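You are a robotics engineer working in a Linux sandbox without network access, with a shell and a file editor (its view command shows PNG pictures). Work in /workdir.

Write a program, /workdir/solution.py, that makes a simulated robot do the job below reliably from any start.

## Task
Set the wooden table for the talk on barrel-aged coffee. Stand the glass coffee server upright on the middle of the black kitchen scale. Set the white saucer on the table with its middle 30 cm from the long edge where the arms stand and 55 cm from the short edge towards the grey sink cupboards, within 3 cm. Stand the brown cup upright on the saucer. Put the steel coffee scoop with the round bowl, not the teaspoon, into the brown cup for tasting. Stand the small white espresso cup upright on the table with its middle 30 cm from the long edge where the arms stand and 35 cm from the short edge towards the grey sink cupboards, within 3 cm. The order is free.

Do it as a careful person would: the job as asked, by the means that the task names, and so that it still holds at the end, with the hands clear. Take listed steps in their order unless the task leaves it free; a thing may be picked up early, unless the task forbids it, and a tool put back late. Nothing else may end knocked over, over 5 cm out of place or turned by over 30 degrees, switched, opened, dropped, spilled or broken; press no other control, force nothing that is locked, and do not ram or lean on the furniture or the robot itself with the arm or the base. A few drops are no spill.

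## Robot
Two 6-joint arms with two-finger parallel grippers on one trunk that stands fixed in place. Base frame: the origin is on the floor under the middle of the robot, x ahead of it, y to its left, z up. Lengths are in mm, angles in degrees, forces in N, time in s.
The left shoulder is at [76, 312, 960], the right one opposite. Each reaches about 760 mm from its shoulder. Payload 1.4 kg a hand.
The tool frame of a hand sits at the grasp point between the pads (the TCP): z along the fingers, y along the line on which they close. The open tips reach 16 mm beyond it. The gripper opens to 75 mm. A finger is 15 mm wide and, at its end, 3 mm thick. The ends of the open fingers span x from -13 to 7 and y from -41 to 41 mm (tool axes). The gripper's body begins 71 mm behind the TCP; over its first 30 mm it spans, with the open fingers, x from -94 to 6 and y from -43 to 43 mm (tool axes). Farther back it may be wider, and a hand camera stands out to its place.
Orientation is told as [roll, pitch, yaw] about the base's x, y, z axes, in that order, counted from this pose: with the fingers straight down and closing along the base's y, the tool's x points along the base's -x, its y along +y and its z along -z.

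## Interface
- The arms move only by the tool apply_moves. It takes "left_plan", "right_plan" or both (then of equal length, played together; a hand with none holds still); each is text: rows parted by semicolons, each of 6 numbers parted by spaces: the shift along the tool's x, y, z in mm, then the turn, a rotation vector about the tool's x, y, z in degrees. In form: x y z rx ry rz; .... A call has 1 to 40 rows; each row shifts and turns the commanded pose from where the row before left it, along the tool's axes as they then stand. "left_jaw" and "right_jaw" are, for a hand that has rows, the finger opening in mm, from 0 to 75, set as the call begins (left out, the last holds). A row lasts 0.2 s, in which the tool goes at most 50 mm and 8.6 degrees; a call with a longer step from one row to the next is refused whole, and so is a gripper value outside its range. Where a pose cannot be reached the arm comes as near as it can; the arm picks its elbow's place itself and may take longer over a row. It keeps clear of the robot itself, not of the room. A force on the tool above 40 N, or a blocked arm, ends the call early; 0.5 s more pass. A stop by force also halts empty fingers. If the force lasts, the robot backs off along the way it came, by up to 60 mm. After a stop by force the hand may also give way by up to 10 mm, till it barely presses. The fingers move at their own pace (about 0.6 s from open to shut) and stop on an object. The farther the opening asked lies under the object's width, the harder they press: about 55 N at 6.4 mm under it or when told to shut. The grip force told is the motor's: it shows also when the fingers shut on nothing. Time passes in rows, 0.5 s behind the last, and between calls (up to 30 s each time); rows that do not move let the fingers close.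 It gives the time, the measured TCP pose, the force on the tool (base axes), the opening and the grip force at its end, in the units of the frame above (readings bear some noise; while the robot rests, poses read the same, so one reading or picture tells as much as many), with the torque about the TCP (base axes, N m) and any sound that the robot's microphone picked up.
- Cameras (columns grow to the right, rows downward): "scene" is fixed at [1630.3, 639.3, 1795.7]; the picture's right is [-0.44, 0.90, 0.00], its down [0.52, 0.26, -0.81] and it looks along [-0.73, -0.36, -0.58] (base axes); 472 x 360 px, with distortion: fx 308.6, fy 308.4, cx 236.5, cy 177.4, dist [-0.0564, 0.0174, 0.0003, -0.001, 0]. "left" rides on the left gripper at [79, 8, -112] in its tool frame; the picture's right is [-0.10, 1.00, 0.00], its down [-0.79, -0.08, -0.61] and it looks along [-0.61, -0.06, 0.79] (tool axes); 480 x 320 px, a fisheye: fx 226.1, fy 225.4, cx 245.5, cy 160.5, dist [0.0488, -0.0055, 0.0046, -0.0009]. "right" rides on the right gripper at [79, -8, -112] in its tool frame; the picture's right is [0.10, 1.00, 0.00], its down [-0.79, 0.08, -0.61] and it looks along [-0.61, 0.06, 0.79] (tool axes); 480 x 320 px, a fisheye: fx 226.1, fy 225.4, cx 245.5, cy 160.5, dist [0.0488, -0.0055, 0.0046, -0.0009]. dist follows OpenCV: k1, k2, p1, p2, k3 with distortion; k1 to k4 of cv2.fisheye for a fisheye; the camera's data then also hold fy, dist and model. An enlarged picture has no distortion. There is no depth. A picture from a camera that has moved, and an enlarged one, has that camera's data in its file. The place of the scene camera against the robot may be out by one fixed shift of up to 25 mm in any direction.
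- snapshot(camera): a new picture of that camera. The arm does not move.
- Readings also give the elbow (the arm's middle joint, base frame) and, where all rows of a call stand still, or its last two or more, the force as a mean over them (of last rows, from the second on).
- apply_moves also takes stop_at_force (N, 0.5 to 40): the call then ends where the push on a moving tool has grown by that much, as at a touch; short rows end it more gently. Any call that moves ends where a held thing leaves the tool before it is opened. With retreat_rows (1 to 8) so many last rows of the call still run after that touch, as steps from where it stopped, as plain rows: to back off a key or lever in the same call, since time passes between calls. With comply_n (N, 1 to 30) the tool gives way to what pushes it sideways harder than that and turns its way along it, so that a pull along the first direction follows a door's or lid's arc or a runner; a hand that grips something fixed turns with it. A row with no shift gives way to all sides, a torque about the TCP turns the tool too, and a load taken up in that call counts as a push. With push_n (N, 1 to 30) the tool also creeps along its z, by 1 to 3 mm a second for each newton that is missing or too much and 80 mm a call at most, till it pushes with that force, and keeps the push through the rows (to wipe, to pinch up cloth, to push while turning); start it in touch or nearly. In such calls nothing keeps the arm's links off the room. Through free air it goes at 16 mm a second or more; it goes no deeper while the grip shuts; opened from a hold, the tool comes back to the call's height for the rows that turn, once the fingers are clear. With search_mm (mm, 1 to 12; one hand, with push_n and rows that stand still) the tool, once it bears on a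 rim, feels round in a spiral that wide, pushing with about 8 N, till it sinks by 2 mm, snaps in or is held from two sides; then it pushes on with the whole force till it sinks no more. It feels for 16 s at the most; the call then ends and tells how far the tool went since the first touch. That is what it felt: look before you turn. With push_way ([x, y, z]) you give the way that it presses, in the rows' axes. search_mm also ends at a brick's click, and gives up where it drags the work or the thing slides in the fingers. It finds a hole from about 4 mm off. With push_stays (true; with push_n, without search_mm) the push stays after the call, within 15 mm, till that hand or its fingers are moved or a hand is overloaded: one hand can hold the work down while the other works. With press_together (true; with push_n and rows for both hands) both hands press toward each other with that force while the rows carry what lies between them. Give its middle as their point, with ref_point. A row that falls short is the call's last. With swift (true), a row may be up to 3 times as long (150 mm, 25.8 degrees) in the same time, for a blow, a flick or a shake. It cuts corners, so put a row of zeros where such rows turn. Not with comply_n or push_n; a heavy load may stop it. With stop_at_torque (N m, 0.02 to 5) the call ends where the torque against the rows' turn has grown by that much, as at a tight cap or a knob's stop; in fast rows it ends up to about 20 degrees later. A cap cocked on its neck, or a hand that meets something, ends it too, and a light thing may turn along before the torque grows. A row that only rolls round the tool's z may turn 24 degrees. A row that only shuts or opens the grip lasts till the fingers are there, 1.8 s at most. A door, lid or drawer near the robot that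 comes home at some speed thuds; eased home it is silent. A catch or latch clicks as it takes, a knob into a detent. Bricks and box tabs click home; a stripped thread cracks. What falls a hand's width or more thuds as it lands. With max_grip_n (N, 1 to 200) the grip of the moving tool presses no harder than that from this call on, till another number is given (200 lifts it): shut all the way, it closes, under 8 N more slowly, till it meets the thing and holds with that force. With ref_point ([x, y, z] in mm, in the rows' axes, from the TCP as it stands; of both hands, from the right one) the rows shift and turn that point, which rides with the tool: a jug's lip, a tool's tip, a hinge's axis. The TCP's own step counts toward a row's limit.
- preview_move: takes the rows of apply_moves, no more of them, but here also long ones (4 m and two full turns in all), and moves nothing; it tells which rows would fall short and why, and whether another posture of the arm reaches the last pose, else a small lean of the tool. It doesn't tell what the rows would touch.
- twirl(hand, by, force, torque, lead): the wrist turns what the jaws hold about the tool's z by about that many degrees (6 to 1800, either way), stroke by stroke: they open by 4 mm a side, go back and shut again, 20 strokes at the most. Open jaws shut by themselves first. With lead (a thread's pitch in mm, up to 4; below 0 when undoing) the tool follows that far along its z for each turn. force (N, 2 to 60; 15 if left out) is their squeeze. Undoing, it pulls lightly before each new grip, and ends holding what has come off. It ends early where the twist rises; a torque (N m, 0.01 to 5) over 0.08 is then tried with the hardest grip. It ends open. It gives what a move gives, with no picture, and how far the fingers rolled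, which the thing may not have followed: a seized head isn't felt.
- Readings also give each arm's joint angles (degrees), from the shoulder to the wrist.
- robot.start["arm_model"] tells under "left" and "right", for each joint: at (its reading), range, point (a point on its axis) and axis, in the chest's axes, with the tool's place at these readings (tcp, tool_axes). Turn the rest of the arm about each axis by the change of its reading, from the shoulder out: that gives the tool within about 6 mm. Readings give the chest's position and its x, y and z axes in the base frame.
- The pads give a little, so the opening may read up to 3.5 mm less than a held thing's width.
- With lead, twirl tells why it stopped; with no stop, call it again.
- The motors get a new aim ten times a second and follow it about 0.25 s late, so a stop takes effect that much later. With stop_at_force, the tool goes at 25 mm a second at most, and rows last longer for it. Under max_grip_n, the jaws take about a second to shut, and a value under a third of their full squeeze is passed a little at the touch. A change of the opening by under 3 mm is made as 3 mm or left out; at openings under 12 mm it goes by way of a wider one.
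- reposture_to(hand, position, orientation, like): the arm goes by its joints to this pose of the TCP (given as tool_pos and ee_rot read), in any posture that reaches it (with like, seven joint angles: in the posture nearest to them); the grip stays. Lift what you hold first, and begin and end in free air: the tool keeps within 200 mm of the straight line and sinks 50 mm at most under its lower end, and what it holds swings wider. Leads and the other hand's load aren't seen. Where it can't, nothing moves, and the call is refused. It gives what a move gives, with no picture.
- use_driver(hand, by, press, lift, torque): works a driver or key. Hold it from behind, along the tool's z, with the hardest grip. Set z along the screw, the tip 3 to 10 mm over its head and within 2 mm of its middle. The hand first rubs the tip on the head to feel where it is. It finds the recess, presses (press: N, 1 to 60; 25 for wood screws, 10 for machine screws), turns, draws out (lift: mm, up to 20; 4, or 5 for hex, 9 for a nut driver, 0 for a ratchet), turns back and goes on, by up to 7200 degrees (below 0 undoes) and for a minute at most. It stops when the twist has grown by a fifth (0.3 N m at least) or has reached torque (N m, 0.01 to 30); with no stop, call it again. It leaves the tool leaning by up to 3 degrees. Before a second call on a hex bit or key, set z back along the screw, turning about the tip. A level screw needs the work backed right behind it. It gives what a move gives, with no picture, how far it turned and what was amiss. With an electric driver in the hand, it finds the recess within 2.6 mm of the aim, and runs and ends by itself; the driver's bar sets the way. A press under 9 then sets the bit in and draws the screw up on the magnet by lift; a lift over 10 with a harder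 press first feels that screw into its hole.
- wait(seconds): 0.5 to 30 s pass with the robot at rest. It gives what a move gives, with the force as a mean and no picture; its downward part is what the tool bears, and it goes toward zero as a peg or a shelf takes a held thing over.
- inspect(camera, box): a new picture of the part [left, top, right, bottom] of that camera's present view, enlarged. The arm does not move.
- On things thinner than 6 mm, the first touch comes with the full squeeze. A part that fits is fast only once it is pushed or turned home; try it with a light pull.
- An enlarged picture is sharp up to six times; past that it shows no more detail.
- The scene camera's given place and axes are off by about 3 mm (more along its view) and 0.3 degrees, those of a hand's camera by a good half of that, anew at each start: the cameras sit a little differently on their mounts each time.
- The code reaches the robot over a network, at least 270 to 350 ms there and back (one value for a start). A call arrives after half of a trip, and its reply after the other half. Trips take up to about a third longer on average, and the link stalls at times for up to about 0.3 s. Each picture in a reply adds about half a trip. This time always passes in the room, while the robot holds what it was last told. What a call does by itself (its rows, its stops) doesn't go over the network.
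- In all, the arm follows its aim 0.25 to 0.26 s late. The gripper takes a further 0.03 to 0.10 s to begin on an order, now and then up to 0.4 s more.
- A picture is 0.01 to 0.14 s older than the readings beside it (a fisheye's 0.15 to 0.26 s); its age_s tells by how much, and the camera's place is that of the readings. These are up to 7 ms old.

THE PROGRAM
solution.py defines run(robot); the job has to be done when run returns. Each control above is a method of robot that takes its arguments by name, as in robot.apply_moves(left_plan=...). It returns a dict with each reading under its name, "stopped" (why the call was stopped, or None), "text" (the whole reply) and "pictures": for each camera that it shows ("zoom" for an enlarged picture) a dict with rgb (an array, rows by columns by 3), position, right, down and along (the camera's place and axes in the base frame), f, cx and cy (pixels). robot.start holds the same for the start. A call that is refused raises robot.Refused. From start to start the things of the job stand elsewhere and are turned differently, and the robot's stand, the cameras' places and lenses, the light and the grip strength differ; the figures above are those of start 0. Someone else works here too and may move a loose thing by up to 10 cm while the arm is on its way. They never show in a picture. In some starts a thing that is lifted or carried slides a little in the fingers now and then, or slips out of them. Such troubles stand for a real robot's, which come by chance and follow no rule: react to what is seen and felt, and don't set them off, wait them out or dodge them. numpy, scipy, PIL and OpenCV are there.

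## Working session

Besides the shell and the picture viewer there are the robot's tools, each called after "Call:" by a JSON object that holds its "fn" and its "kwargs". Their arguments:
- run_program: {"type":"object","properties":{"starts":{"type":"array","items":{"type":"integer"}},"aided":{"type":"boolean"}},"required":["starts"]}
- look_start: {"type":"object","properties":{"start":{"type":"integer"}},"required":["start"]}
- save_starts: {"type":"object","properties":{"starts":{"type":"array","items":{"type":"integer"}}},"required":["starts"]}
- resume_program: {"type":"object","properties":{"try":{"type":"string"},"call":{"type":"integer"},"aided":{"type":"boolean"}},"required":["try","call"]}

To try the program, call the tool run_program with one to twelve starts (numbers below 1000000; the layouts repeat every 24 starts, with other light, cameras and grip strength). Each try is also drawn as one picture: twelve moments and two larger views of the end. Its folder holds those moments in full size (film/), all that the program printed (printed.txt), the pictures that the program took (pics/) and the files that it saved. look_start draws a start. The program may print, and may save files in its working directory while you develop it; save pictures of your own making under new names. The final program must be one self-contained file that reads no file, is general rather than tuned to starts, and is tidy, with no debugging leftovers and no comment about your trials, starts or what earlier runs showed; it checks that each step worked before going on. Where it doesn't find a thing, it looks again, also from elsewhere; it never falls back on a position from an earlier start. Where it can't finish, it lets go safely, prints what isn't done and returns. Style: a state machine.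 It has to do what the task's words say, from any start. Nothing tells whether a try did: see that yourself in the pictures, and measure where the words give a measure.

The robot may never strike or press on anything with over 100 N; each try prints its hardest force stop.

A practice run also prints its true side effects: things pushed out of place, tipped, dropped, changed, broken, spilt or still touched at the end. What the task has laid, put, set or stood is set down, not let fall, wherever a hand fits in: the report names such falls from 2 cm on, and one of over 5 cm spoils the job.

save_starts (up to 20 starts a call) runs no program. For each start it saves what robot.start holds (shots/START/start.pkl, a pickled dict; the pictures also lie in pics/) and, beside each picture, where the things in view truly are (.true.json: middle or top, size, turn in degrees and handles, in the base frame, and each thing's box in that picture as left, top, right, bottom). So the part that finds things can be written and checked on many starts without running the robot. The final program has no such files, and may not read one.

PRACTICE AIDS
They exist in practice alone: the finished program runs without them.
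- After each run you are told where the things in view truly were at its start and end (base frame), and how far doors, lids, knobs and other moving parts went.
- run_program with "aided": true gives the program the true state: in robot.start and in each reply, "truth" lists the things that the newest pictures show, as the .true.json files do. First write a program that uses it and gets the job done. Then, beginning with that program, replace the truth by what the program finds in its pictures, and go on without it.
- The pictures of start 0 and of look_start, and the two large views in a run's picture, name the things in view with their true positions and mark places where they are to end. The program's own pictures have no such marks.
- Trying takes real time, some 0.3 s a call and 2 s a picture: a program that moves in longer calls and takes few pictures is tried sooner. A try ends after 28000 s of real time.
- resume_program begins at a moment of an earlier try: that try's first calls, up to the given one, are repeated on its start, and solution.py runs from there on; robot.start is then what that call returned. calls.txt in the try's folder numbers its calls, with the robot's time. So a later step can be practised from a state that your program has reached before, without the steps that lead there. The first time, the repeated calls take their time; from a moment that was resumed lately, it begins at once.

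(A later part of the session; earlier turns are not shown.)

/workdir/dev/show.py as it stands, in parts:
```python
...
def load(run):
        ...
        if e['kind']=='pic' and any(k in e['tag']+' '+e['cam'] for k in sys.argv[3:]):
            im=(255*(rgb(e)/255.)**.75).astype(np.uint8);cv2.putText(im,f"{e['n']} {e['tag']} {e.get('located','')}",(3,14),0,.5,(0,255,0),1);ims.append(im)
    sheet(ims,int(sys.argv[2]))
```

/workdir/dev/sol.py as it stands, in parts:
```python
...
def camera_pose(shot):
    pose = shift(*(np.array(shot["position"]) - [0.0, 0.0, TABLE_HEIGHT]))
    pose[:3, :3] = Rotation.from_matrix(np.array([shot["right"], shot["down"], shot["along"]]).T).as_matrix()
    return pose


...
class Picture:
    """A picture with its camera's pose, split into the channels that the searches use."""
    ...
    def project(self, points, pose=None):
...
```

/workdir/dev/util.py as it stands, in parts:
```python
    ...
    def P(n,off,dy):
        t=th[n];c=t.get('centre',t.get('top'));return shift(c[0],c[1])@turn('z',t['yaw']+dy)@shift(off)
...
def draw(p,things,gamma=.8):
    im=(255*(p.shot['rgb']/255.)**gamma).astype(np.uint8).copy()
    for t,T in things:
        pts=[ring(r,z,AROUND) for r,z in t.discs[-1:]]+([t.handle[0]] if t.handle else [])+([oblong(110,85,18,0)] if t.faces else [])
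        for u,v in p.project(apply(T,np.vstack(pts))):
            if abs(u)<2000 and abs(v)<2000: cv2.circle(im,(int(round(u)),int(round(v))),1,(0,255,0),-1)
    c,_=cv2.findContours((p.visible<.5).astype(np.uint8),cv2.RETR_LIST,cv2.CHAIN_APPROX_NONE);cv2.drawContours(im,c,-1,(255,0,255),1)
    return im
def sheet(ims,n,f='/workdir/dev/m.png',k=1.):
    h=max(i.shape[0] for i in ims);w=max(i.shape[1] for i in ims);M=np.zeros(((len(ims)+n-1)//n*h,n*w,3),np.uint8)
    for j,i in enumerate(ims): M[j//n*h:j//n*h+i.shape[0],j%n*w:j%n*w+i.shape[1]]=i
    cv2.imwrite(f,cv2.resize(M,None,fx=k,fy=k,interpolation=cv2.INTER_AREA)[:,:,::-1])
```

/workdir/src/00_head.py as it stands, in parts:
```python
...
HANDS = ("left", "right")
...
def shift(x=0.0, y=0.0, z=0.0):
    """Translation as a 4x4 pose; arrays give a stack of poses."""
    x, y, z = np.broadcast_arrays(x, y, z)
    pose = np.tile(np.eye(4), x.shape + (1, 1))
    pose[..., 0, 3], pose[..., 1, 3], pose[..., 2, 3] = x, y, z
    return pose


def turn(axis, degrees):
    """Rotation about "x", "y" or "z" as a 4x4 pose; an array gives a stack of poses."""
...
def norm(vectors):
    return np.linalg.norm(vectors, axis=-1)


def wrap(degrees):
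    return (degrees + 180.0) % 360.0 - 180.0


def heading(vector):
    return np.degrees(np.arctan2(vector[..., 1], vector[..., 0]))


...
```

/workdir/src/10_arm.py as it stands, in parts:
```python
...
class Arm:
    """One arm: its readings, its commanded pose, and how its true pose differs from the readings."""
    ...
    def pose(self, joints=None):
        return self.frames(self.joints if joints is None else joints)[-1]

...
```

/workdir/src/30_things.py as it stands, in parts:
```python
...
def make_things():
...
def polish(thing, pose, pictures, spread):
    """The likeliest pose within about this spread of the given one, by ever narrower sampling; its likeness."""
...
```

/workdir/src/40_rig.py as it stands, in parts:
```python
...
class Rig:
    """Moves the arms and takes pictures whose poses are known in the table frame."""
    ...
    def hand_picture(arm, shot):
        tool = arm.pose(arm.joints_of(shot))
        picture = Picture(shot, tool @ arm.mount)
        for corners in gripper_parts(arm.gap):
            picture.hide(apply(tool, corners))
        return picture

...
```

View /workdir/runs/011_start24/film.png

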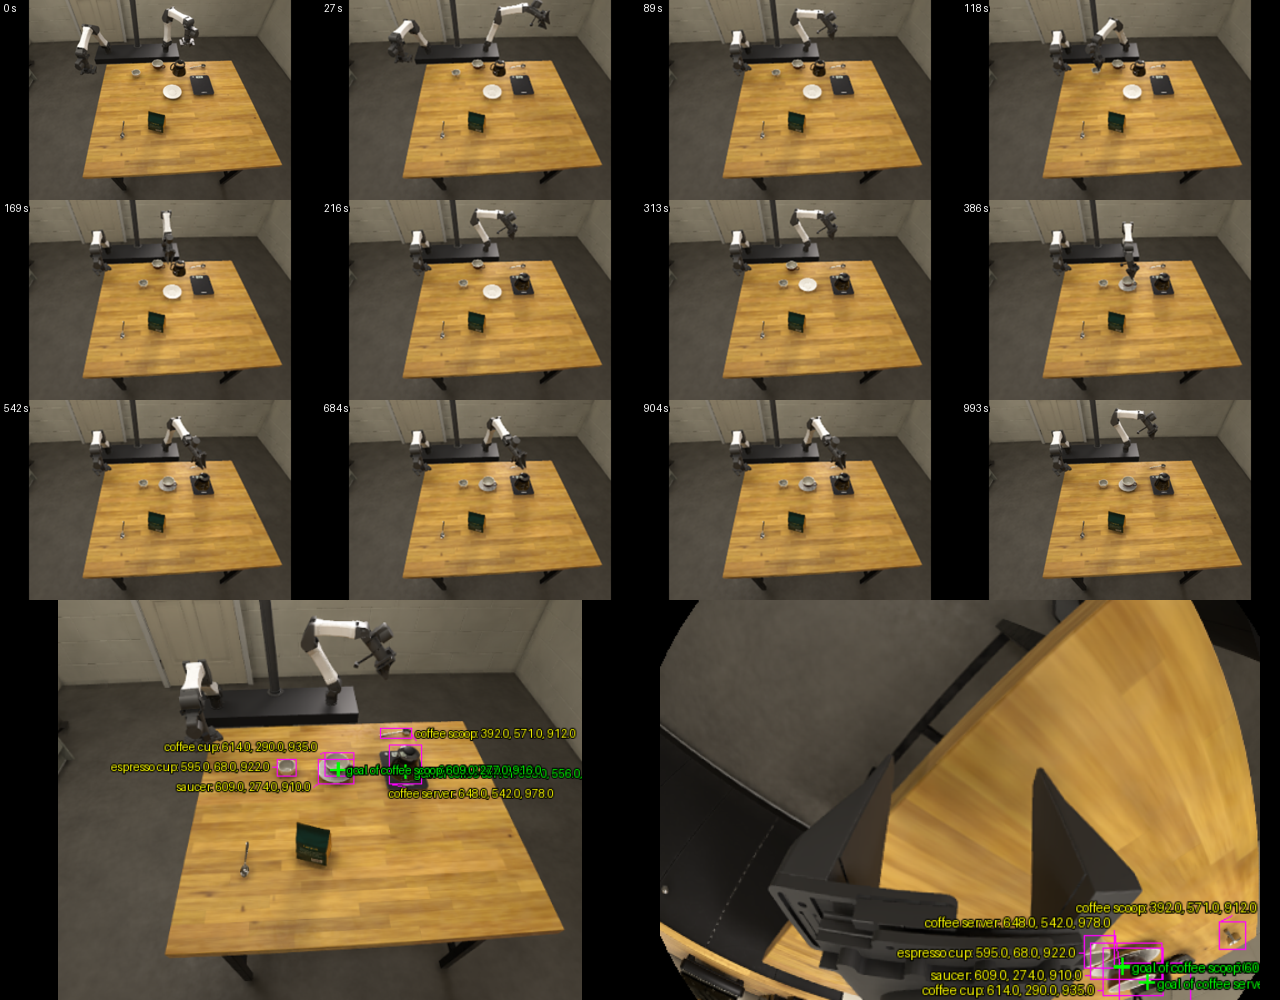

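View /workdir/runs/011_start25/film.png

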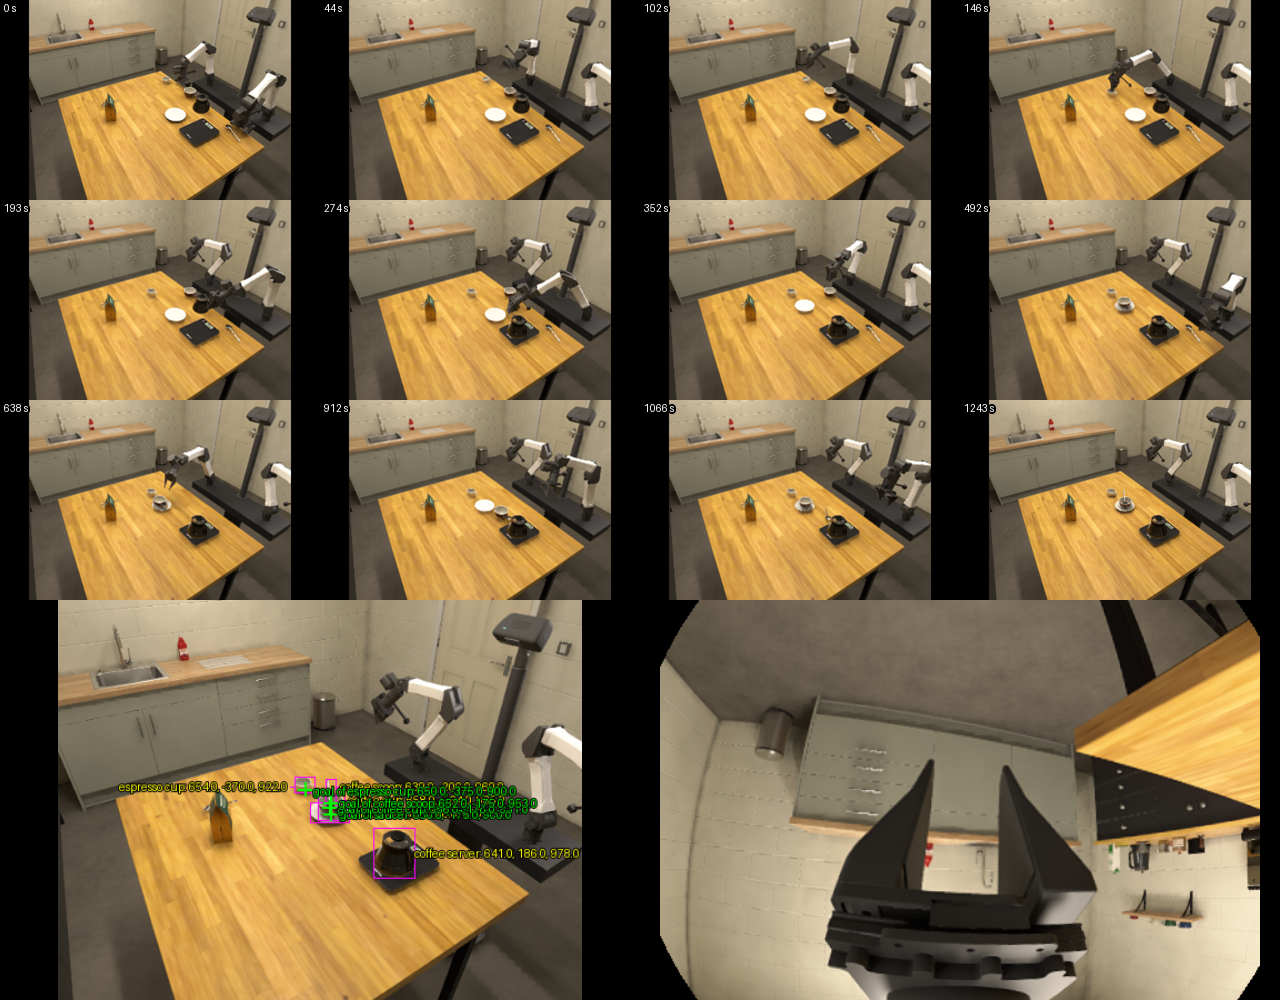

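```bash
cd /workdir/dev; cat lg.py; cat > tl.py <<'EOF'
from show import *
KEY={'saucer':('saucer',0,0),'brown cup':('coffee cup',-13,180),'espresso cup':('espresso cup',-10,180),'server':('coffee server',-11.2,180),'scoop':('coffee scoop',-53.5,0),'scale':('kitchen scale pan',-18,90)}
def tp(e,name):
    n,off,dy=KEY[name];t=e['truth'].get(n)
    if t is None or e['table'] is None: return None
    c=t.get('centre',t.get('top'));tc=np.array(e['truth']['tasting table']['top'][:2])-[500,600]
    return shift(*(np.array(c[:2])-tc+e['table'][0]),c[2]-900)@turn('z',t['yaw']+dy)@shift(off)
if __name__=='__main__':
    L=pickle.load(open(f'/workdir/runs/{sys.argv[1]}/log.pkl','rb'));last=None;prev={}
    for k,e in enumerate(L):
        key=(e['state'],e['thing']);s=''
        for name in KEY:
            T=tp(e,name);P=e['poses'][name]
            if T is None: continue
            d=None if P is None else np.r_[T[:2,3]-P[:2,3],wrap(heading(T[:2,0])-heading(P[:2,0])) if name!='saucer' else 0]
            txt=f"{name[:3]}({T[0,3]:.0f},{T[1,3]:.0f},{T[2,3]:.0f}|{heading(T[:2,0]):.0f})"+('None' if d is None else 'e[%.0f %.0f %.0f z%.0f]'%(*d,P[2,3]))
            sig=np.r_[T[:3,3],(999,999,999) if P is None else P[:3,3]]
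            if name not in prev or abs(sig-prev[name]).max()>2.5: s+=' '+txt;prev[name]=sig
        if s or (key!=last and e['state'] in('approach','look_around','recover')) or e.get('stopped'): print(e['n'],'%.0f'%(e['clock'] or 0),*key,e['hand'] or '',s,(e.get('stopped') or '')[:40])
        last=key
EOF
python3 tl.py 011_start25; python3 tl.py 011_start24 | head -70
```

```text
from show import *
KEY={'saucer':('saucer',0,0),'brown cup':('coffee cup',-13,180),'espresso cup':('espresso cup',-10,180),'server':('coffee server',-11.2,180),'scoop':('coffee scoop',-53.5,0),'scale':('kitchen scale pan',-18,90)}
def tpose(T,n,rig):
    key,off,dy=KEY[n];t=T[key];c=t.get('centre',t.get('top'))
    o=rig.table.corner-(np.array(T['tasting table']['top'][:2])-[500,600])
    z=t['foot_top_z'][0]-900 if n in('brown cup','server') else 0
    return shift(c[0]+o[0],c[1]+o[1],z)@turn('z',t['yaw']+dy)@shift(off)
def prepared(run):
    """log with final-calibration poses; cached"""
    import os
    f=f'/workdir/runs/{run}/prep.pkl'
    if os.path.exists(f): return pickle.load(open(f,'rb'))
    rig,L=rebuild(run);arms={a.hand:a for a in rig.arms}
    for e in L:
        if e['kind']=='pic' and e['cam']!='zoom':
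            a=arms[e['cam']];e['q']=solve_joints(a.side,camera_pose(e['shot'])@np.linalg.inv(a.mount))
            fit=rig.table.locate(Picture(e['shot'],e['pose']),False)
            if fit and 'up' not in e['tag'] and 'server over' not in e['tag']: a.learn(e['q'],*fit)
    out=[]
    for e in L:
        if e['kind']!='pic':continue
        if e['cam']!='zoom': a=arms[e['cam']];e['tool']=a.pose(e['q']);e['pose']=e['tool']@a.mount
        else: e['pose']=rig.table.camera
        e['true']={n:tpose(e['truth'],n,rig) for n in KEY if KEY[n][0] in e['truth']};out.append(e)
    print(run,[(len(a.sightings),a.error) for a in rig.arms])
    pickle.dump(out,open(f,'wb'));return out
def pic(e):
    p=Picture(e['shot'],e['pose'])
    if e['cam']!='zoom':
        for c in gripper_parts(e['gap']):p.hide(apply(e['tool'],c))
    return p
3 0 unfold None   sau(647,-57,10|-43)None bro(394,-209,29|84)None esp(436,-504,22|124)None ser(440,-20,60|90)None sco(423,237,12|77)None sca(610,160,18|0)None 
10 12 look_around None   sau(644,-52,10|-43)None bro(391,-204,29|84)None esp(433,-499,22|124)None ser(437,-15,60|90)None sco(420,242,12|77)None sca(607,165,18|0)None 
37 97 approach espresso cup right  sau(644,-52,10|-43)e[3 2 0 z-0] bro(391,-204,29|84)e[1 -0 -0 z-0] esp(433,-499,22|124)e[1 0 -3 z0] ser(437,-15,60|90)e[1 -0 -2 z-0] sco(420,242,12|77)e[-1 -2 -2 z-0] sca(607,165,18|0)e[2 0 0 z0] 
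57 118 lift espresso cup right  esp(435,-497,41|126)e[3 2 -1 z0] 
59 120 lift espresso cup right  esp(435,-498,46|127)e[4 1 0 z0] 
70 131 carry espresso cup right  esp(648,-384,52|127)e[217 115 0 z0] 
71 132 carry espresso cup right  esp(649,-382,48|127)e[218 117 0 z0] 
83 143 set_down espresso cup right  esp(650,-383,23|127)e[219 116 0 z0] 
84 144 set_down espresso cup right  esp(653,-383,22|126)e[221 116 -1 z0] 
86 146 let_go espresso cup right  esp(655,-383,22|126)e[10 -3 -2 z0] 
100 170 approach server left  esp(655,-383,22|126)e[1 0 -7 z0] 
121 195 lift server left  ser(444,-17,60|91)e[7 -3 -0 z0] 
122 197 lift server left  ser(447,-14,94|98)e[10 -0 7 z0] 
123 198 lift server left  ser(445,-12,106|98)e[8 2 7 z0] 
135 213 carry server left  ser(632,170,138|84)e[195 184 -7 z0] 
136 214 carry server left  ser(634,169,128|83)e[197 183 -8 z0] 
149 226 set_down server left  ser(640,168,82|83)e[203 182 -8 z0] 
152 231 let_go server left  ser(639,170,78|83)e[16 6 8 z18] 
154 234 let_go server left  ser(636,170,78|88)e[13 6 13 z18] 
166 261 approach saucer left  ser(636,170,78|88)e[9 2 13 z18] sca(607,165,18|0)e[-2 2 -0 z0] 
182 279 grasp saucer left  sau(647,-53,13|-44)e[6 1 0 z-0] 
186 284 lift saucer left  sau(645,-53,17|-45)e[4 1 0 z-0] 
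187 285 lift saucer left  sau(646,-54,26|-45)e[5 -0 0 z-0] 
198 299 carry saucer left  sau(646,-180,44|-74)e[5 -126 0 z-0] 
199 300 carry saucer left  sau(646,-181,26|-75)e[5 -127 0 z-0] 
212 316 set_down saucer left  sau(651,-183,13|-74)e[10 -129 0 z-0] 
215 320 let_go saucer left  sau(651,-182,10|-74)e[6 -2 0 z0] 
229 352 approach brown cup right  sau(651,-182,10|-74)e[3 2 0 z0] 
247 374 lift brown cup right  bro(391,-205,76|76)e[1 -2 -3 z-0] 
248 375 lift brown cup right  bro(392,-205,84|76)e[2 -2 -3 z-0] 
249 376 lift brown cup right  bro(392,-205,88|76)e[2 -2 -3 z-0] 
260 391 carry brown cup right  bro(649,-181,106|78)e[258 22 -1 z-0] 
261 392 carry brown cup right  bro(651,-183,98|79)e[261 20 -0 z-0] 
263 394 carry brown cup right  bro(650,-183,93|79)e[260 20 -0 z-0] 
274 407 set_down brown cup right  bro(661,-182,36|79)e[271 21 -0 z-0] 
275 408 set_down brown cup right  bro(655,-183,36|79)e[265 20 -0 z-0] 
277 411 let_go brown cup right  bro(654,-183,35|79)e[5 1 -4 z6] 
291 444 approach scoop left  bro(654,-183,35|79)e[2 2 -2 z6] 
316 487 approach scoop left  
337 510 lift scoop left  sco(422,242,34|77)e[-1 -2 -1 z0] 
349 531 carry scoop left  sco(480,145,146|-65)e[57 -100 -143 z0] 
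350 535 carry scoop left  sco(505,16,136|-134)e[81 -229 148 z0] 
351 536 carry scoop left  sco(504,17,132|-134)e[80 -228 148 z0] 
364 557 set_down scoop left  sau(666,-203,10|-80)e[17 -20 0 z0] bro(677,-217,36|74)e[25 -33 -7 z6] sco(665,-152,58|-127)e[241 -396 155 z0] 
367 560 let_go scoop left  sco(661,-155,50|-125)e[-4 29 6 z37] 
369 563 let_go scoop left  sco(656,-158,28|-120)e[-9 27 11 z37] 
381 0 survey None   sau(666,-203,10|-80)e[2 -2 0 z0] bro(677,-217,36|74)e[2 1 -178 z6] 
382 595 approach brown cup right  sco(656,-158,28|-120)e[-322 313 -22 z0] 
407 638 approach brown cup right  sco(656,-158,28|-120)e[-330 261 155 z-0] 
425 658 grasp brown cup right  sco(650,-158,29|-114)e[-336 260 161 z-0] 
428 663 lift brown cup right  bro(674,-212,93|79)e[-1 6 -173 z6] sco(642,-155,85|-107)e[-344 264 168 z-0] 
429 664 lift brown cup right  bro(676,-215,108|79)e[1 3 -173 z6] sco(644,-159,99|-107)e[-342 260 168 z-0] 
430 665 lift brown cup right  bro(676,-215,105|79)e[1 3 -173 z6] sco(644,-159,96|-107)e[-342 260 168 z-0] 
441 680 carry brown cup right  bro(608,-31,56|68)e[-67 187 176 z6] esp(655,-383,22|126)e[59 -73 59 z0] sco(588,30,48|-118)e[-390 502 -20 z-0] 
454 694 carry brown cup right  esp(655,-383,22|126)e[1 0 -8 z-0] sco(587,32,45|-119)e[-390 503 -21 z-0] 
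458 0 carry brown cup right  bro(607,-29,53|68)e[-68 189 176 z6] 
466 707 set_down brown cup right  bro(608,-29,31|68)e[-67 189 176 z6] sco(587,32,22|-119)e[-390 503 -21 z-0] 
469 712 let_go brown cup right  bro(611,-30,29|68)e[5 -0 -172 z0] sco(594,32,12|-120)e[-384 504 -22 z-0] 
483 740 look_around None   sau(667,-202,10|-79)e[3 2 0 z0] bro(611,-30,29|68)e[2 1 -172 z0] ser(636,170,78|88)None sco(594,32,12|-120)e[-392 451 155 z0] 
510 822 approach saucer right  ser(636,170,78|88)e[9 2 6 z18] sco(594,32,12|-120)e[-2 2 8 z-0] 
527 842 grasp saucer right  sau(670,-201,12|-78)e[6 3 0 z0] 
531 847 lift saucer right  sau(669,-201,30|-78)e[5 3 0 z0] 
543 860 carry saucer right  sau(652,-184,31|-79)e[-12 20 0 z0] 
555 873 set_down saucer right  sau(651,-182,21|-79)e[-13 22 0 z0] 
556 874 set_down saucer right  sau(651,-182,12|-79)e[-13 22 0 z0] 
558 877 let_go saucer right  sau(651,-183,10|-78)e[6 -3 0 z0] 
572 907 look_around None   sau(651,-183,10|-78)e[3 1 0 z0] ser(636,170,78|88)None 
599 991 approach brown cup right  
619 1012 lift brown cup right  bro(605,-26,95|66)e[-4 5 146 z0] 
620 1013 lift brown cup right  bro(606,-27,92|67)e[-3 4 147 z0] 
632 1024 carry brown cup right  bro(647,-182,91|65)e[38 -151 145 z0] 
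633 1025 carry brown cup right  bro(647,-181,94|65)e[38 -150 145 z0] 
646 1037 set_down brown cup right  bro(647,-181,37|65)e[38 -150 145 z0] 
649 1041 let_go brown cup right  bro(648,-181,35|65)e[-1 4 148 z6] 
663 1066 look_around None   bro(648,-181,35|65)e[2 0 150 z6] 
690 1154 approach scoop right  ser(636,170,78|88)e[9 2 8 z18] 
708 1175 grasp scoop right  sco(597,30,12|-122)e[2 -2 -1 z-0] 
711 1179 lift scoop right  sco(594,32,27|-121)e[-1 -0 -0 z-0] 
713 1181 lift scoop right  sco(593,31,32|-121)e[-2 -1 -0 z-0] 
724 1197 carry scoop right  sco(649,-160,138|-111)e[54 -192 10 z-0] 
731 0 carry scoop right  sco(649,-163,137|-112)e[55 -195 9 z-0] 
736 1212 set_down scoop right  sco(647,-163,68|-112)e[53 -195 9 z-0] 
739 1216 let_go scoop right  sco(659,-163,60|-117)e[3 14 -4 z33] 
3 0 unfold None   sau(699,292,10|-152)None bro(391,189,29|67)None esp(485,-1,22|-126)None ser(469,377,60|-89)None sco(399,612,12|-85)None sca(632,544,18|0)None 
9 6 look_around None   
33 72 approach espresso cup left  sau(698,294,10|-152)e[2 -1 0 z0] bro(390,191,29|67)e[1 -1 0 z0] esp(484,1,22|-126)e[-0 -3 4 z-0] ser(468,379,60|-89)e[0 -1 1 z-0] sco(398,614,12|-85)e[1 -0 1 z-0] sca(631,546,18|0)e[0 -2 0 z-0] 
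41 79 approach espresso cup left  stopped in row 4 (left hand): the force 
53 99 approach espresso cup left  esp(484,1,22|-126)e[0 -1 7 z-0] sco(398,614,12|-85)e[-2 2 2 z-0] 
71 117 lift espresso cup left  esp(482,3,38|-128)e[-1 1 5 z-0] 
72 118 lift espresso cup left  esp(482,2,45|-128)e[-1 0 5 z-0] 
73 119 lift espresso cup left  esp(483,2,51|-129)e[-0 0 4 z-0] 
81 128 carry espresso cup left  esp(609,64,66|-131)e[126 62 2 z-0] 
82 129 carry espresso cup left  esp(610,66,55|-131)e[127 64 2 z-0] 
83 130 carry espresso cup left  esp(610,66,51|-131)e[127 64 2 z-0] 
91 136 set_down espresso cup left  esp(612,66,27|-131)e[129 64 2 z-0] 
92 137 set_down espresso cup left  esp(612,66,22|-131)e[129 64 2 z-0] 
94 140 let_go espresso cup left  esp(612,66,22|-131)e[2 1 4 z0] 
105 159 approach server left  
122 177 lift server left  ser(471,378,62|-85)e[1 -1 5 z0] 
123 180 lift server left  ser(470,374,101|-85)e[0 -5 5 z0] 
124 181 lift server left  ser(469,374,109|-84)e[-1 -5 6 z0] 
132 190 carry server left  ser(646,538,137|-62)e[176 159 28 z0] 
133 191 carry server left  ser(646,541,130|-62)e[176 162 28 z0] 
135 193 carry server left  ser(646,542,125|-61)e[177 163 29 z0] 
143 201 set_down server left  ser(652,544,83|-62)e[182 165 28 z0] 
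146 207 let_go server left  ser(654,541,78|-63)e[7 -5 4 z18] 
157 230 approach saucer left  ser(654,542,78|-63)e[-52 27 155 z18] 
170 244 grasp saucer left  sau(702,293,13|-152)e[6 -2 0 z0] 
174 248 lift saucer left  sau(701,292,27|-152)e[5 -3 0 z0] 
183 258 carry saucer left  sau(615,262,37|178)e[-81 -33 0 z0] 
185 260 carry saucer left  sau(617,263,31|178)e[-79 -32 0 z0] 
193 268 set_down saucer left  sau(620,264,13|178)e[-76 -31 0 z0] 
196 272 let_go saucer left  sau(620,264,10|179)e[9 -1 0 z0] 
207 296 approach brown cup left  sau(620,264,10|179)e[2 -1 0 z0] sca(631,546,18|0)e[3 0 -1 z0] 
215 305 approach brown cup left  bro(411,137,29|68)e[22 -55 3 z-0] 
225 329 approach brown cup left  bro(411,137,29|68)e[0 -1 2 z0] 
243 350 lift brown cup left  bro(411,138,79|67)e[0 0 1 z0] 
244 351 lift brown cup left  bro(411,138,87|67)e[0 0 1 z0] 
253 363 carry brown cup left  bro(615,265,108|68)e[204 127 2 z0] 
254 364 carry brown cup left  bro(617,265,100|68)e[206 127 2 z0] 
256 366 carry brown cup left  bro(617,266,93|68)e[206 128 2 z0] 
264 375 carry brown cup left  bro(618,266,82|68)e[207 128 2 z0] ser(654,542,78|-63)e[-2 0 -1 z18] 
265 376 carry brown cup left  bro(617,266,94|69)e[207 128 3 z0] 
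267 378 carry brown cup left  bro(618,266,97|69)e[208 128 3 z0] 
275 386 set_down brown cup left  bro(619,267,40|69)e[209 129 3 z0] 
276 388 set_down brown cup left  bro(619,267,37|69)e[209 129 3 z0] 
278 391 let_go brown cup left  bro(620,268,35|70)e[3 3 2 z6] 
289 413 approach server left  bro(620,268,35|70)e[1 0 1 z6] ser(654,542,78|-63)e[-52 27 155 z18] 
297 425 withdraw server left  ser(654,542,78|-63)e[-6 1 -2 z18] 
304 438 approach server left  ser(654,542,78|-63)e[-51 27 155 z18] 
312 450 withdraw server left  ser(654,542,78|-63)e[-8 2 -0 z18] 
319 464 approach server left  ser(654,542,78|-63)e[-51 27 155 z18] 
327 476 withdraw server left  ser(654,542,78|-63)e[-6 1 -2 z18] 
334 489 approach server left  ser(654,542,78|-63)e[-51 27 155 z18] 
342 501 withdraw server left  ser(654,542,78|-63)e[-8 2 0 z18] 
349 515 approach server left  ser(654,542,78|-63)e[-51 27 155 z18] 
357 526 withdraw server left  ser(654,542,78|-63)e[-6 1 -1 z18] 
364 539 approach server left  ser(654,542,78|-63)e[-51 27 155 z18] 
372 551 withdraw server left  ser(654,542,78|-63)e[-7 2 -1 z18] 
379 564 approach server left  ser(654,542,78|-63)e[-52 27 155 z18] 
387 575 withdraw server left  ser(654,542,78|-63)e[-8 2 0 z18] 
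394 588 approach server left  ser(654,542,78|-63)e[-52 27 155 z18] 
402 600 withdraw server left  ser(654,542,78|-63)e[-8 2 -0 z18] 
409 612 approach server left  ser(654,542,78|-63)e[-51 27 155 z18] 
417 624 withdraw server left  ser(654,542,78|-63)e[-6 1 -1 z18] 
424 636 approach server left  ser(654,542,78|-63)e[-51 27 155 z18] 
432 648 withdraw server left  ser(654,542,78|-63)e[-7 2 -0 z18] 
439 660 approach server left  ser(654,542,78|-63)e[-51 27 155 z18] 
447 671 withdraw server left  ser(654,542,78|-63)e[-6 1 -2 z18] 
454 684 approach server left  ser(654,542,78|-63)e[-51 27 155 z18] 
462 695 withdraw server left  ser(654,542,78|-63)e[-8 2 -0 z18] 
469 708 approach server left  ser(654,542,78|-63)e[-51 27 155 z18] 
477 719 withdraw server left  ser(654,542,78|-63)e[-8 2 0 z18] 
```

```bash
cd /workdir/dev; cat > nl.py <<'EOF'
from tl import *
def NL(run):
    L=load(run)
    return L
def picture(e,gain=None):
    shot=dict(e['shot'],rgb=rgb(e))
    if e['cam'] in('zoom','scene'): return Picture(shot,e['table'][1] if e['table'] else camera_pose(shot))
    a=fake_arm(e,e['cam']);return Rig.hand_picture(a,shot)
def fake_arm(e,hand):
    a=Arm.__new__(Arm);d=e['arms'][hand];a.hand=hand;a.side=1. if hand=='left' else -1.
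    for k in('joints','aim','bias','error','gap','mount'): setattr(a,k,d[k])
    return a
def crop(p,pt,half=110,out=300,gamma=.6,im=None):
    u,v=p.project(np.array([pt]))[0];s=p.shot['f']/norm(pt-p.pose[:3,3]);r=half*s
    im=(255*(p.shot['rgb']/255.)**gamma).astype(np.uint8) if im is None else im
    if not(0<u<im.shape[1] and 0<v<im.shape[0]): return None
    k=out/(2*r);M=np.array([[k,0,out/2-k*u],[0,k,out/2-k*v]])
    return cv2.warpAffine(im,M,(out,out),flags=cv2.INTER_CUBIC)
EOF
python3 - <<'EOF'
import sys;sys.path.insert(0,'/workdir/dev')
from nl import *
ims=[]
for run,rng in(('011_start24',[(149,156),(289,297)]),('011_start25',[(157,165)])):
    L=NL(run)
    for e in L:
        if e['kind']=='pic' and any(a<=e['n']<=b for a,b in rng):
            p=picture(e);T=tp(e,'server');c=crop(p,T[:3,3]-[0,0,10],130,400,.55)
            if c is not None: cv2.putText(c,f"{e['n']} {e['tag']}",(3,14),0,.5,(0,255,0),1);ims.append(c)
print(len(ims));sheet(ims,3)
EOF
```

```text
9
```

View /workdir/dev/m.png

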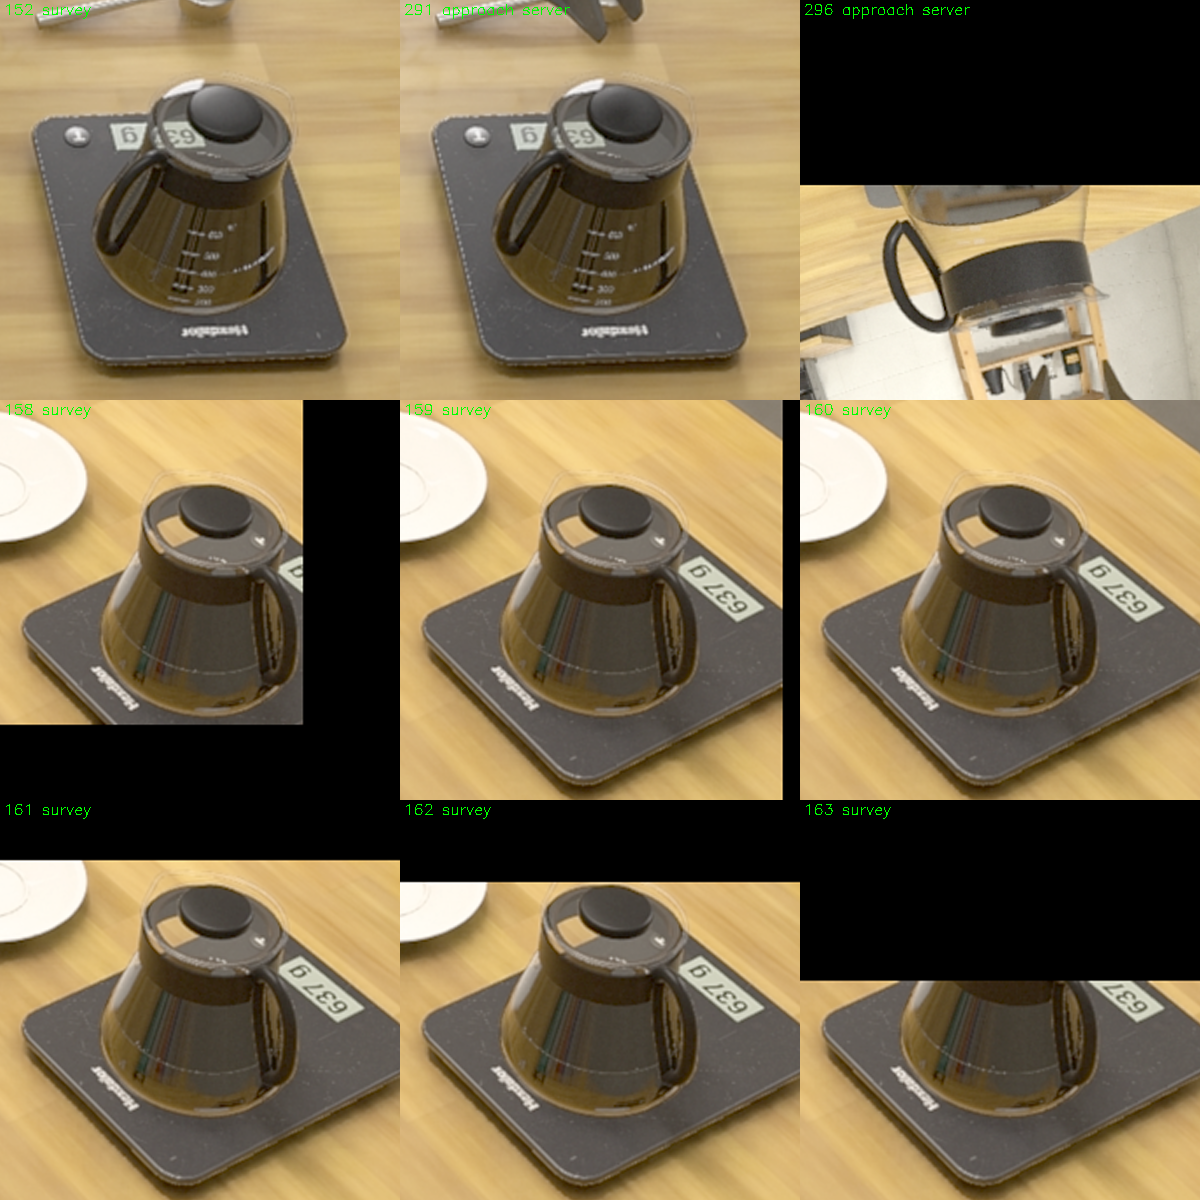

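```bash
cd /workdir/dev; python3 - <<'EOF'
from nl import *
L=NL('011_start24')
for e in L:
    if e['n'] in(33,41,42): print(e['n'],e['state'],e.get('text','')[:900],e['arms']['left']['aim'],e['arms']['left']['joints'])
ims=[]
for e in L:
    if e['kind']=='pic' and 34<=e['n']<=40: ims.append(rgb(e))
L=NL('011_start25')
for e in L:
    if e['kind']=='pic' and e['cam']!='zoom' and e['state']=='approach' and 285<e['n']<335:
        p=picture(e);th={t.name:t for t in make_things()}[e['thing']];ims.append(draw(p,[(th,e['poses'][e['thing']])]));print(e['n'],polish(th,e['poses'][e['thing']],[p],(4,4,2,0,0,3))[1])
sheet(ims[-9:],3)
EOF
sed -n 38,44p ../runs/011_start24/calls.txt | cut -c1-400
```

```text
33 approach clock: 71.6
left_tool_pos: [347.7, 301.7, 935.6]
left_ee_rot: [21.5, -43.3, -33.9]
left_wrist_force: [3.1, 1.7, 2.7]
left_wrist_torque: [0.06, 0.13, -0.06]
left_finger_gap: 34.3
left_grip_force: 0.1
left_joint angles: [2.3, -28.6, 0.0, 146.8, 14.4, 88.7, -22.5]
left_elbow: [-46.1, 304.1, 1192.0]
right_tool_pos: [475.9, -279.3, 964.2]
right_ee_rot: [-0.7, -0.8, 37.3]
right_wrist_force: [-2.9, -0.2, 0.1]
right_wrist_torque: [0.0, 0.01, 0.0]
right_finger_gap: 74.9
right_grip_force: 0.0
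right_joint angles: [6.1, 43.9, 0.0, 47.3, 87.8, 90.2, -31.3]
right_elbow: [261.9, -279.1, 1150.0]
left joints allow a turn about the tool's z of: [100.0, -150.0]
chest position: [0.0, 0.0, 960.2]
chest axes: [[1.0, 0.0, 0.0], [0.0, 1.0, 0.0], [0.0, 0.0, 1.0]] [-33.   14.8  -3.6  36.   15.8 -37.1] [ 80.8  19.5 -32.1  34.9 -22.8  17.6]
41 approach clock: 78.8
left_tool_pos: [356.9, 311.4, 913.1]
left_ee_rot: [23.7, -40.8, -34.2]
left_wrist_force: [-0.8, 0.0, -0.3]
left_wrist_torque: [-0.03, 0.05, 0.01]
left_finger_gap: 34.3
left_grip_force: 0.1
left_joint angles: [1.8, -22.8, 0.0, 148.8, 7.9, 91.1, -23.9]
left_elbow: [-21.9, 302.9, 1203.0]
right_tool_pos: [475.9, -279.1, 964.3]
right_ee_rot: [-0.7, -0.8, 37.4]
right_wrist_force: [0.8, 0.5, 0.3]
right_wrist_torque: [-0.02, 0.0, 0.04]
right_finger_gap: 74.9
right_grip_force: 0.1
right_joint angles: [6.1, 43.9, 0.0, 47.3, 87.8, 90.2, -31.3]
right_elbow: [261.8, -277.9, 1150.2]
left joints allow a turn about the tool's z of: [90.0, -150.0]
chest position: [0.0, 0.0, 960.2]
chest axes: [[1.0, 0.0, 0.0], [0.0, 1.0, 0.0], [0.0, 0.0, 1.0]]
stops so far: 1, the hardest at 40 N
stopped in row 4 (left hand): the force on the tool passed its limit at 40 N (the readings are from after the stop [-33.   21.8  -3.6  36.   15.8 -37.1] [ -2.3 -28.6  56.8  14.4  -1.3  22.5]
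42 let_go clock: 79.8
left_tool_pos: [356.9, 311.5, 913.2]
left_ee_rot: [23.8, -40.8, -34.2]
left_wrist_force: [-0.1, 0.1, 0.0]
left_mean force: [-0.11, -0.34, 0.16]
left_wrist_torque: [0.03, -0.04, -0.02]
left_finger_gap: 34.3
left_grip_force: 0.0
left_joint angles: [1.8, -22.8, 0.0, 148.8, 7.9, 91.1, -23.9]
left_elbow: [-21.9, 302.9, 1203.0]
right_tool_pos: [475.9, -279.1, 964.2]
right_ee_rot: [-0.7, -0.8, 37.4]
right_wrist_force: [-0.2, 0.1, 1.0]
right_mean force: [0.17, 0.33, 0.29]
right_wrist_torque: [-0.03, -0.02, -0.02]
right_finger_gap: 74.9
right_grip_force: 0.0
right_joint angles: [6.1, 43.9, 0.0, 47.3, 87.8, 90.2, -31.3]
right_elbow: [261.8, -277.9, 1150.2]
left joints allow a turn about the tool's z of: [90.0, -150.0]
chest position: [0.0, 0.0, 960.2]
chest axes: [[1.0, 0.0, 0.0], [0.0, 1.0, 0.0], [0.0, 0.0, 1.0]]
stops so far: 1, the hardest at 40 N [ -1.8 -22.8  58.8   7.9   1.1  23.9] [ -1.8 -22.8  58.8   7.9   1.1  23.9]
301 0.5813114802042644
305 0.33122242887814834
326 0.3284113446871439
330 0.4400194230178991
38 73.6 s inspect
39 74.1 s inspect
40 74.5 s snapshot
41 78.8 s apply_moves
42 79.8 s apply_moves
43 80.8 s apply_moves
44 82.6 s apply_moves
```

View /workdir/dev/m.png

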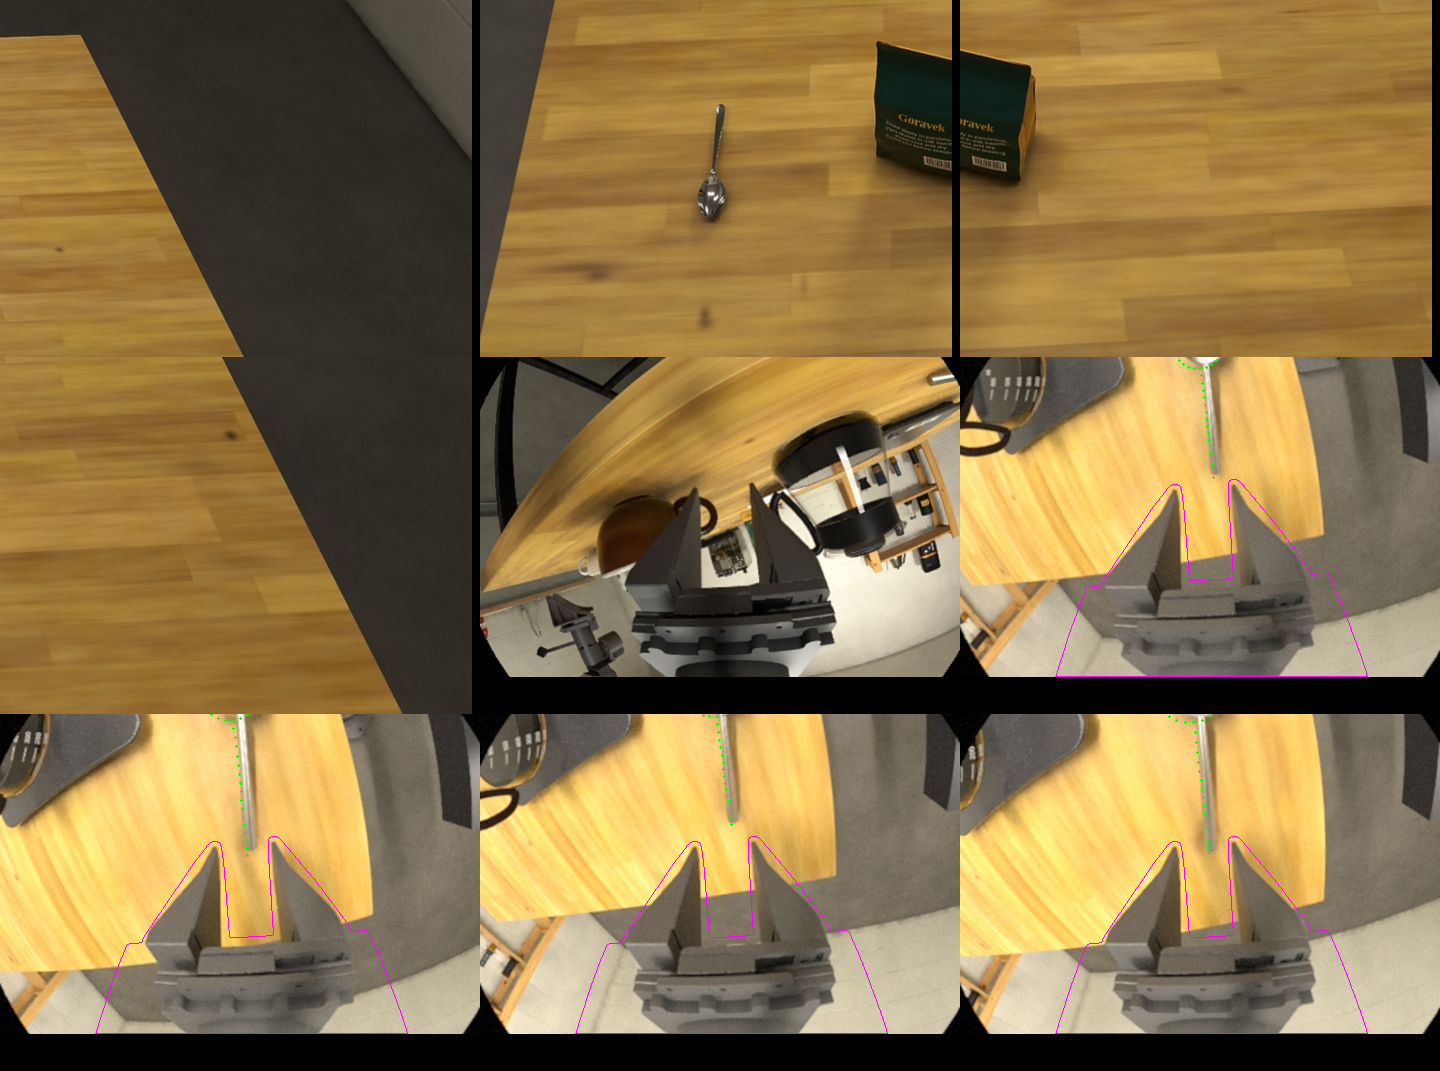

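```bash
cd /workdir/dev; python3 - <<'EOF'
from nl import *
L=pickle.load(open('/workdir/runs/011_start24/log.pkl','rb'))
for e,f in zip(L,L[1:]):
    if e['kind']=='move' and e['n']<56:
        print(e['n'],e['state'],'%.0f'%e['clock'],*[ (h[0],f['arms'][h]['joints'],f['arms'][h]['joints']-e['arms'][h]['aim']) for h in HANDS]);
        print('     ',[l[:260] for l in e['text'].split('\n') if ':' not in l[:24] and 'allow' not in l])
EOF
```

```text
1 unfold 2 ('l', array([ 37.5, -18.9,   1.9,  86.2,   0.3,  33.3]), array([-37.5,  11.1, -28.1,  36.2,   0.3,  33.3])) ('r', array([-16.6,  24.3, -22.7,  87.6,  -0.4, -17.1]), array([ 58.4,  54.3, -52.7,  37.6,  -0.4, -17.1]))
      ['right hand out of reach, approached as far as the arm can: row 4 (row 4: joint 4 at its end (1 is at the shoulder); short by 7.0 mm and 0.0 degrees)']
9 look_around 6 ('l', array([ 33.5, -19.2,   2. ,  87.3,   0.1,  32.1]), array([ 43.5, -11.2,   6. ,   9.3,   0.1,  32.1])) ('r', array([-16.6,  24.4, -22.7,  87.6,  -0.4, -17.1]), array([ 58.4,  54.4, -52.7,  37.6,  -0.4, -17.1]))
      ['left hand out of reach, approached as far as the arm can: row 2 (row 2: joint 4 at its end (1 is at the shoulder); short by 22.0 mm and 5.0 degrees)']
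11 look_around 11 ('l', array([  6.5, -15.3,   6.8,  74.4,  36.7, 114.1]), array([ 31.5, -25.3,  28.8,  -9.6,   1.7,  24.1])) ('r', array([-16.6,  24.4, -22.7,  87.6,  -0.4, -17.1]), array([ 58.4,  54.4, -52.7,  37.6,  -0.4, -17.1]))
      []
13 look_around 15 ('l', array([-18.9,  -6. ,   5.6,  77.3,  23.7,  49.5]), array([ 21.1, -31. ,  45.6,  -6.7,   3.7,   9.5])) ('r', array([-16.6,  24.4, -22.7,  87.6,  -0.4, -17.1]), array([ 58.4,  54.4, -52.7,  37.6,  -0.4, -17.1]))
      []
15 look_around 21 ('l', array([ 17.2,   2.2,  -9.5,  87.5, -11.7, -45.2]), array([ 22.2, -17.8,  25.5,   3.5,  18.3,  54.8])) ('r', array([-16.6,  24.4, -22.8,  87.6,  -0.4, -17.1]), array([ 58.4,  54.4, -52.8,  37.6,  -0.4, -17.1]))
      ['left hand out of reach, approached as far as the arm can: row 19 (row 19: joint 4 at its end (1 is at the shoulder); short by 5.0 mm and 4.0 degrees)']
17 look_around 27 ('l', array([ 80.7,  19.4, -31.9,  34.8, -22.8,  17.6]), array([  5.7,  49.4, -61.9, -15.2, -22.8,  17.6])) ('r', array([-16.7,  24.4, -22.8,  87.6,  -0.4, -17.1]), array([ 58.3,  54.4, -52.8,  37.6,  -0.4, -17.1]))
      []
18 look_around 28 ('l', array([ 80.7,  19.5, -32. ,  34.9, -22.8,  17.6]), array([  5.7,  49.5, -62. , -15.1, -22.8,  17.6])) ('r', array([-16.2,  24.4, -22.8,  87.8,   0.1, -17.3]), array([-26.2,  32.4, -18.8,   9.8,   0.1, -17.3]))
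      ['right hand out of reach, approached as far as the arm can: row 1 (row 1: joint 4 at its end (1 is at the shoulder); short by 7.0 mm and 2.0 degrees)']
20 look_around 33 ('l', array([ 80.7,  19.5, -32. ,  34.9, -22.8,  17.6]), array([  5.7,  49.5, -62. , -15.1, -22.8,  17.6])) ('r', array([  -2.7,   31.8,  -27. ,   79.7,  -28.3, -110.8]), array([-27.7,  21.8,  -5. ,  -4.3,   6.7, -20.8]))
      []
22 look_around 36 ('l', array([ 80.8,  19.5, -32.1,  34.9, -22.8,  17.6]), array([  5.8,  49.5, -62.1, -15.1, -22.8,  17.6])) ('r', array([ 11.6,  39.3, -35.2,  82.9,  -7.9, -58. ]), array([-28.4,  14.3,   4.8,  -1.1,  12.1, -18. ]))
      []
24 look_around 40 ('l', array([ 80.8,  19.5, -32.1,  34.9, -22.8,  17.6]), array([  5.8,  49.5, -62.1, -15.1, -22.8,  17.6])) ('r', array([  6.2,  43.3, -41.3,  87.8,  -1.2, -29.2]), array([   1.2,   23.3,   -6.3,    3.8,  -31.2, -129.2]))
      ['right hand out of reach, approached as far as the arm can: row 6 (row 6: joint 4 at its end (1 is at the shoulder); short by 1.0 mm and 4.0 degrees)']
26 look_around 42 ('l', array([ 80.8,  19.5, -32.1,  34.9, -22.8,  17.6]), array([  5.8,  49.5, -62.1, -15.1, -22.8,  17.6])) ('r', array([  6.1,  43.8, -42.6,  87.8,  -0.2, -31.3]), array([ 81.1,  73.8, -72.6,  37.8,  -0.2, -31.3]))
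      ['right hand out of reach, approached as far as the arm can: row 2 (row 2: joint 4 at its end (1 is at the shoulder); short by 20.0 mm and 6.0 degrees)']
33 approach 72 ('l', array([ -2.3, -28.6,  56.8,  14.4,  -1.3,  22.5]), array([ 30.7, -43.4,  60.4, -21.6, -17.1,  59.6])) ('r', array([  6.1,  43.9, -42.7,  87.8,  -0.2, -31.3]), array([ 81.1,  73.9, -72.7,  37.8,  -0.2, -31.3]))
      []
41 approach 79 ('l', array([ -1.8, -22.8,  58.8,   7.9,   1.1,  23.9]), array([ 31.2, -44.6,  62.4, -28.1, -14.7,  61. ])) ('r', array([  6.1,  43.9, -42.7,  87.8,  -0.2, -31.3]), array([ 81.1,  73.9, -72.7,  37.8,  -0.2, -31.3]))
      ['stopped in row 4 (left hand): the force on the tool passed its limit at 40 N (the readings are from after the stop); the commanded pose is now the measured one']
42 let_go 80 ('l', array([ -1.8, -22.8,  58.8,   7.9,   1.1,  23.9]), array([0., 0., 0., 0., 0., 0.])) ('r', array([  6.1,  43.9, -42.7,  87.8,  -0.2, -31.3]), array([ 81.1,  73.9, -72.7,  37.8,  -0.2, -31.3]))
      []
43 let_go 81 ('l', array([ -1.8, -22.8,  58.8,   7.9,   1.1,  23.9]), array([0., 0., 0., 0., 0., 0.])) ('r', array([  6.1,  43.9, -42.7,  87.8,  -0.2, -31.3]), array([ 81.1,  73.9, -72.7,  37.8,  -0.2, -31.3]))
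      []
44 let_go 83 ('l', array([ -6.3, -27.1,  54.2,  17.5,   4.4,  20.9]), array([ 0.4,  0.7,  0.3, -0.4, -0.4,  0.2])) ('r', array([  6.1,  43.9, -42.7,  87.8,  -0.2, -31.3]), array([ 81.1,  73.9, -72.7,  37.8,  -0.2, -31.3]))
      []
45 let_go 84 ('l', array([ -6.8, -34.3,  54.5,  17.5,   5.1,  20.6]), array([-0.1,  0.5,  0.6, -0.4,  0.3, -0.1])) ('r', array([  6.1,  43.9, -42.7,  87.8,  -0.2, -31.3]), array([ 81.1,  73.9, -72.7,  37.8,  -0.2, -31.3]))
      []
46 withdraw 88 ('l', array([ 75.1, -29.8,  29.3,  50.8,   0.2,  -0.1]), array([ 0.1,  0.2, -0.7,  0.8,  0.2, -0.1])) ('r', array([  6.1,  43.9, -42.7,  87.8,  -0.2, -31.3]), array([ 81.1,  73.9, -72.7,  37.8,  -0.2, -31.3]))
      []
53 approach 99 ('l', array([-39.8,  21. , -15.1,  56.2,  34.2, -69.1]), array([-0.1, -0.2, -0. ,  1.2, -0.3,  0. ])) ('r', array([  6.1,  43.9, -42.7,  87.8,  -0.2, -31.3]), array([ 81.1,  73.9, -72.7,  37.8,  -0.2, -31.3]))
      []
```

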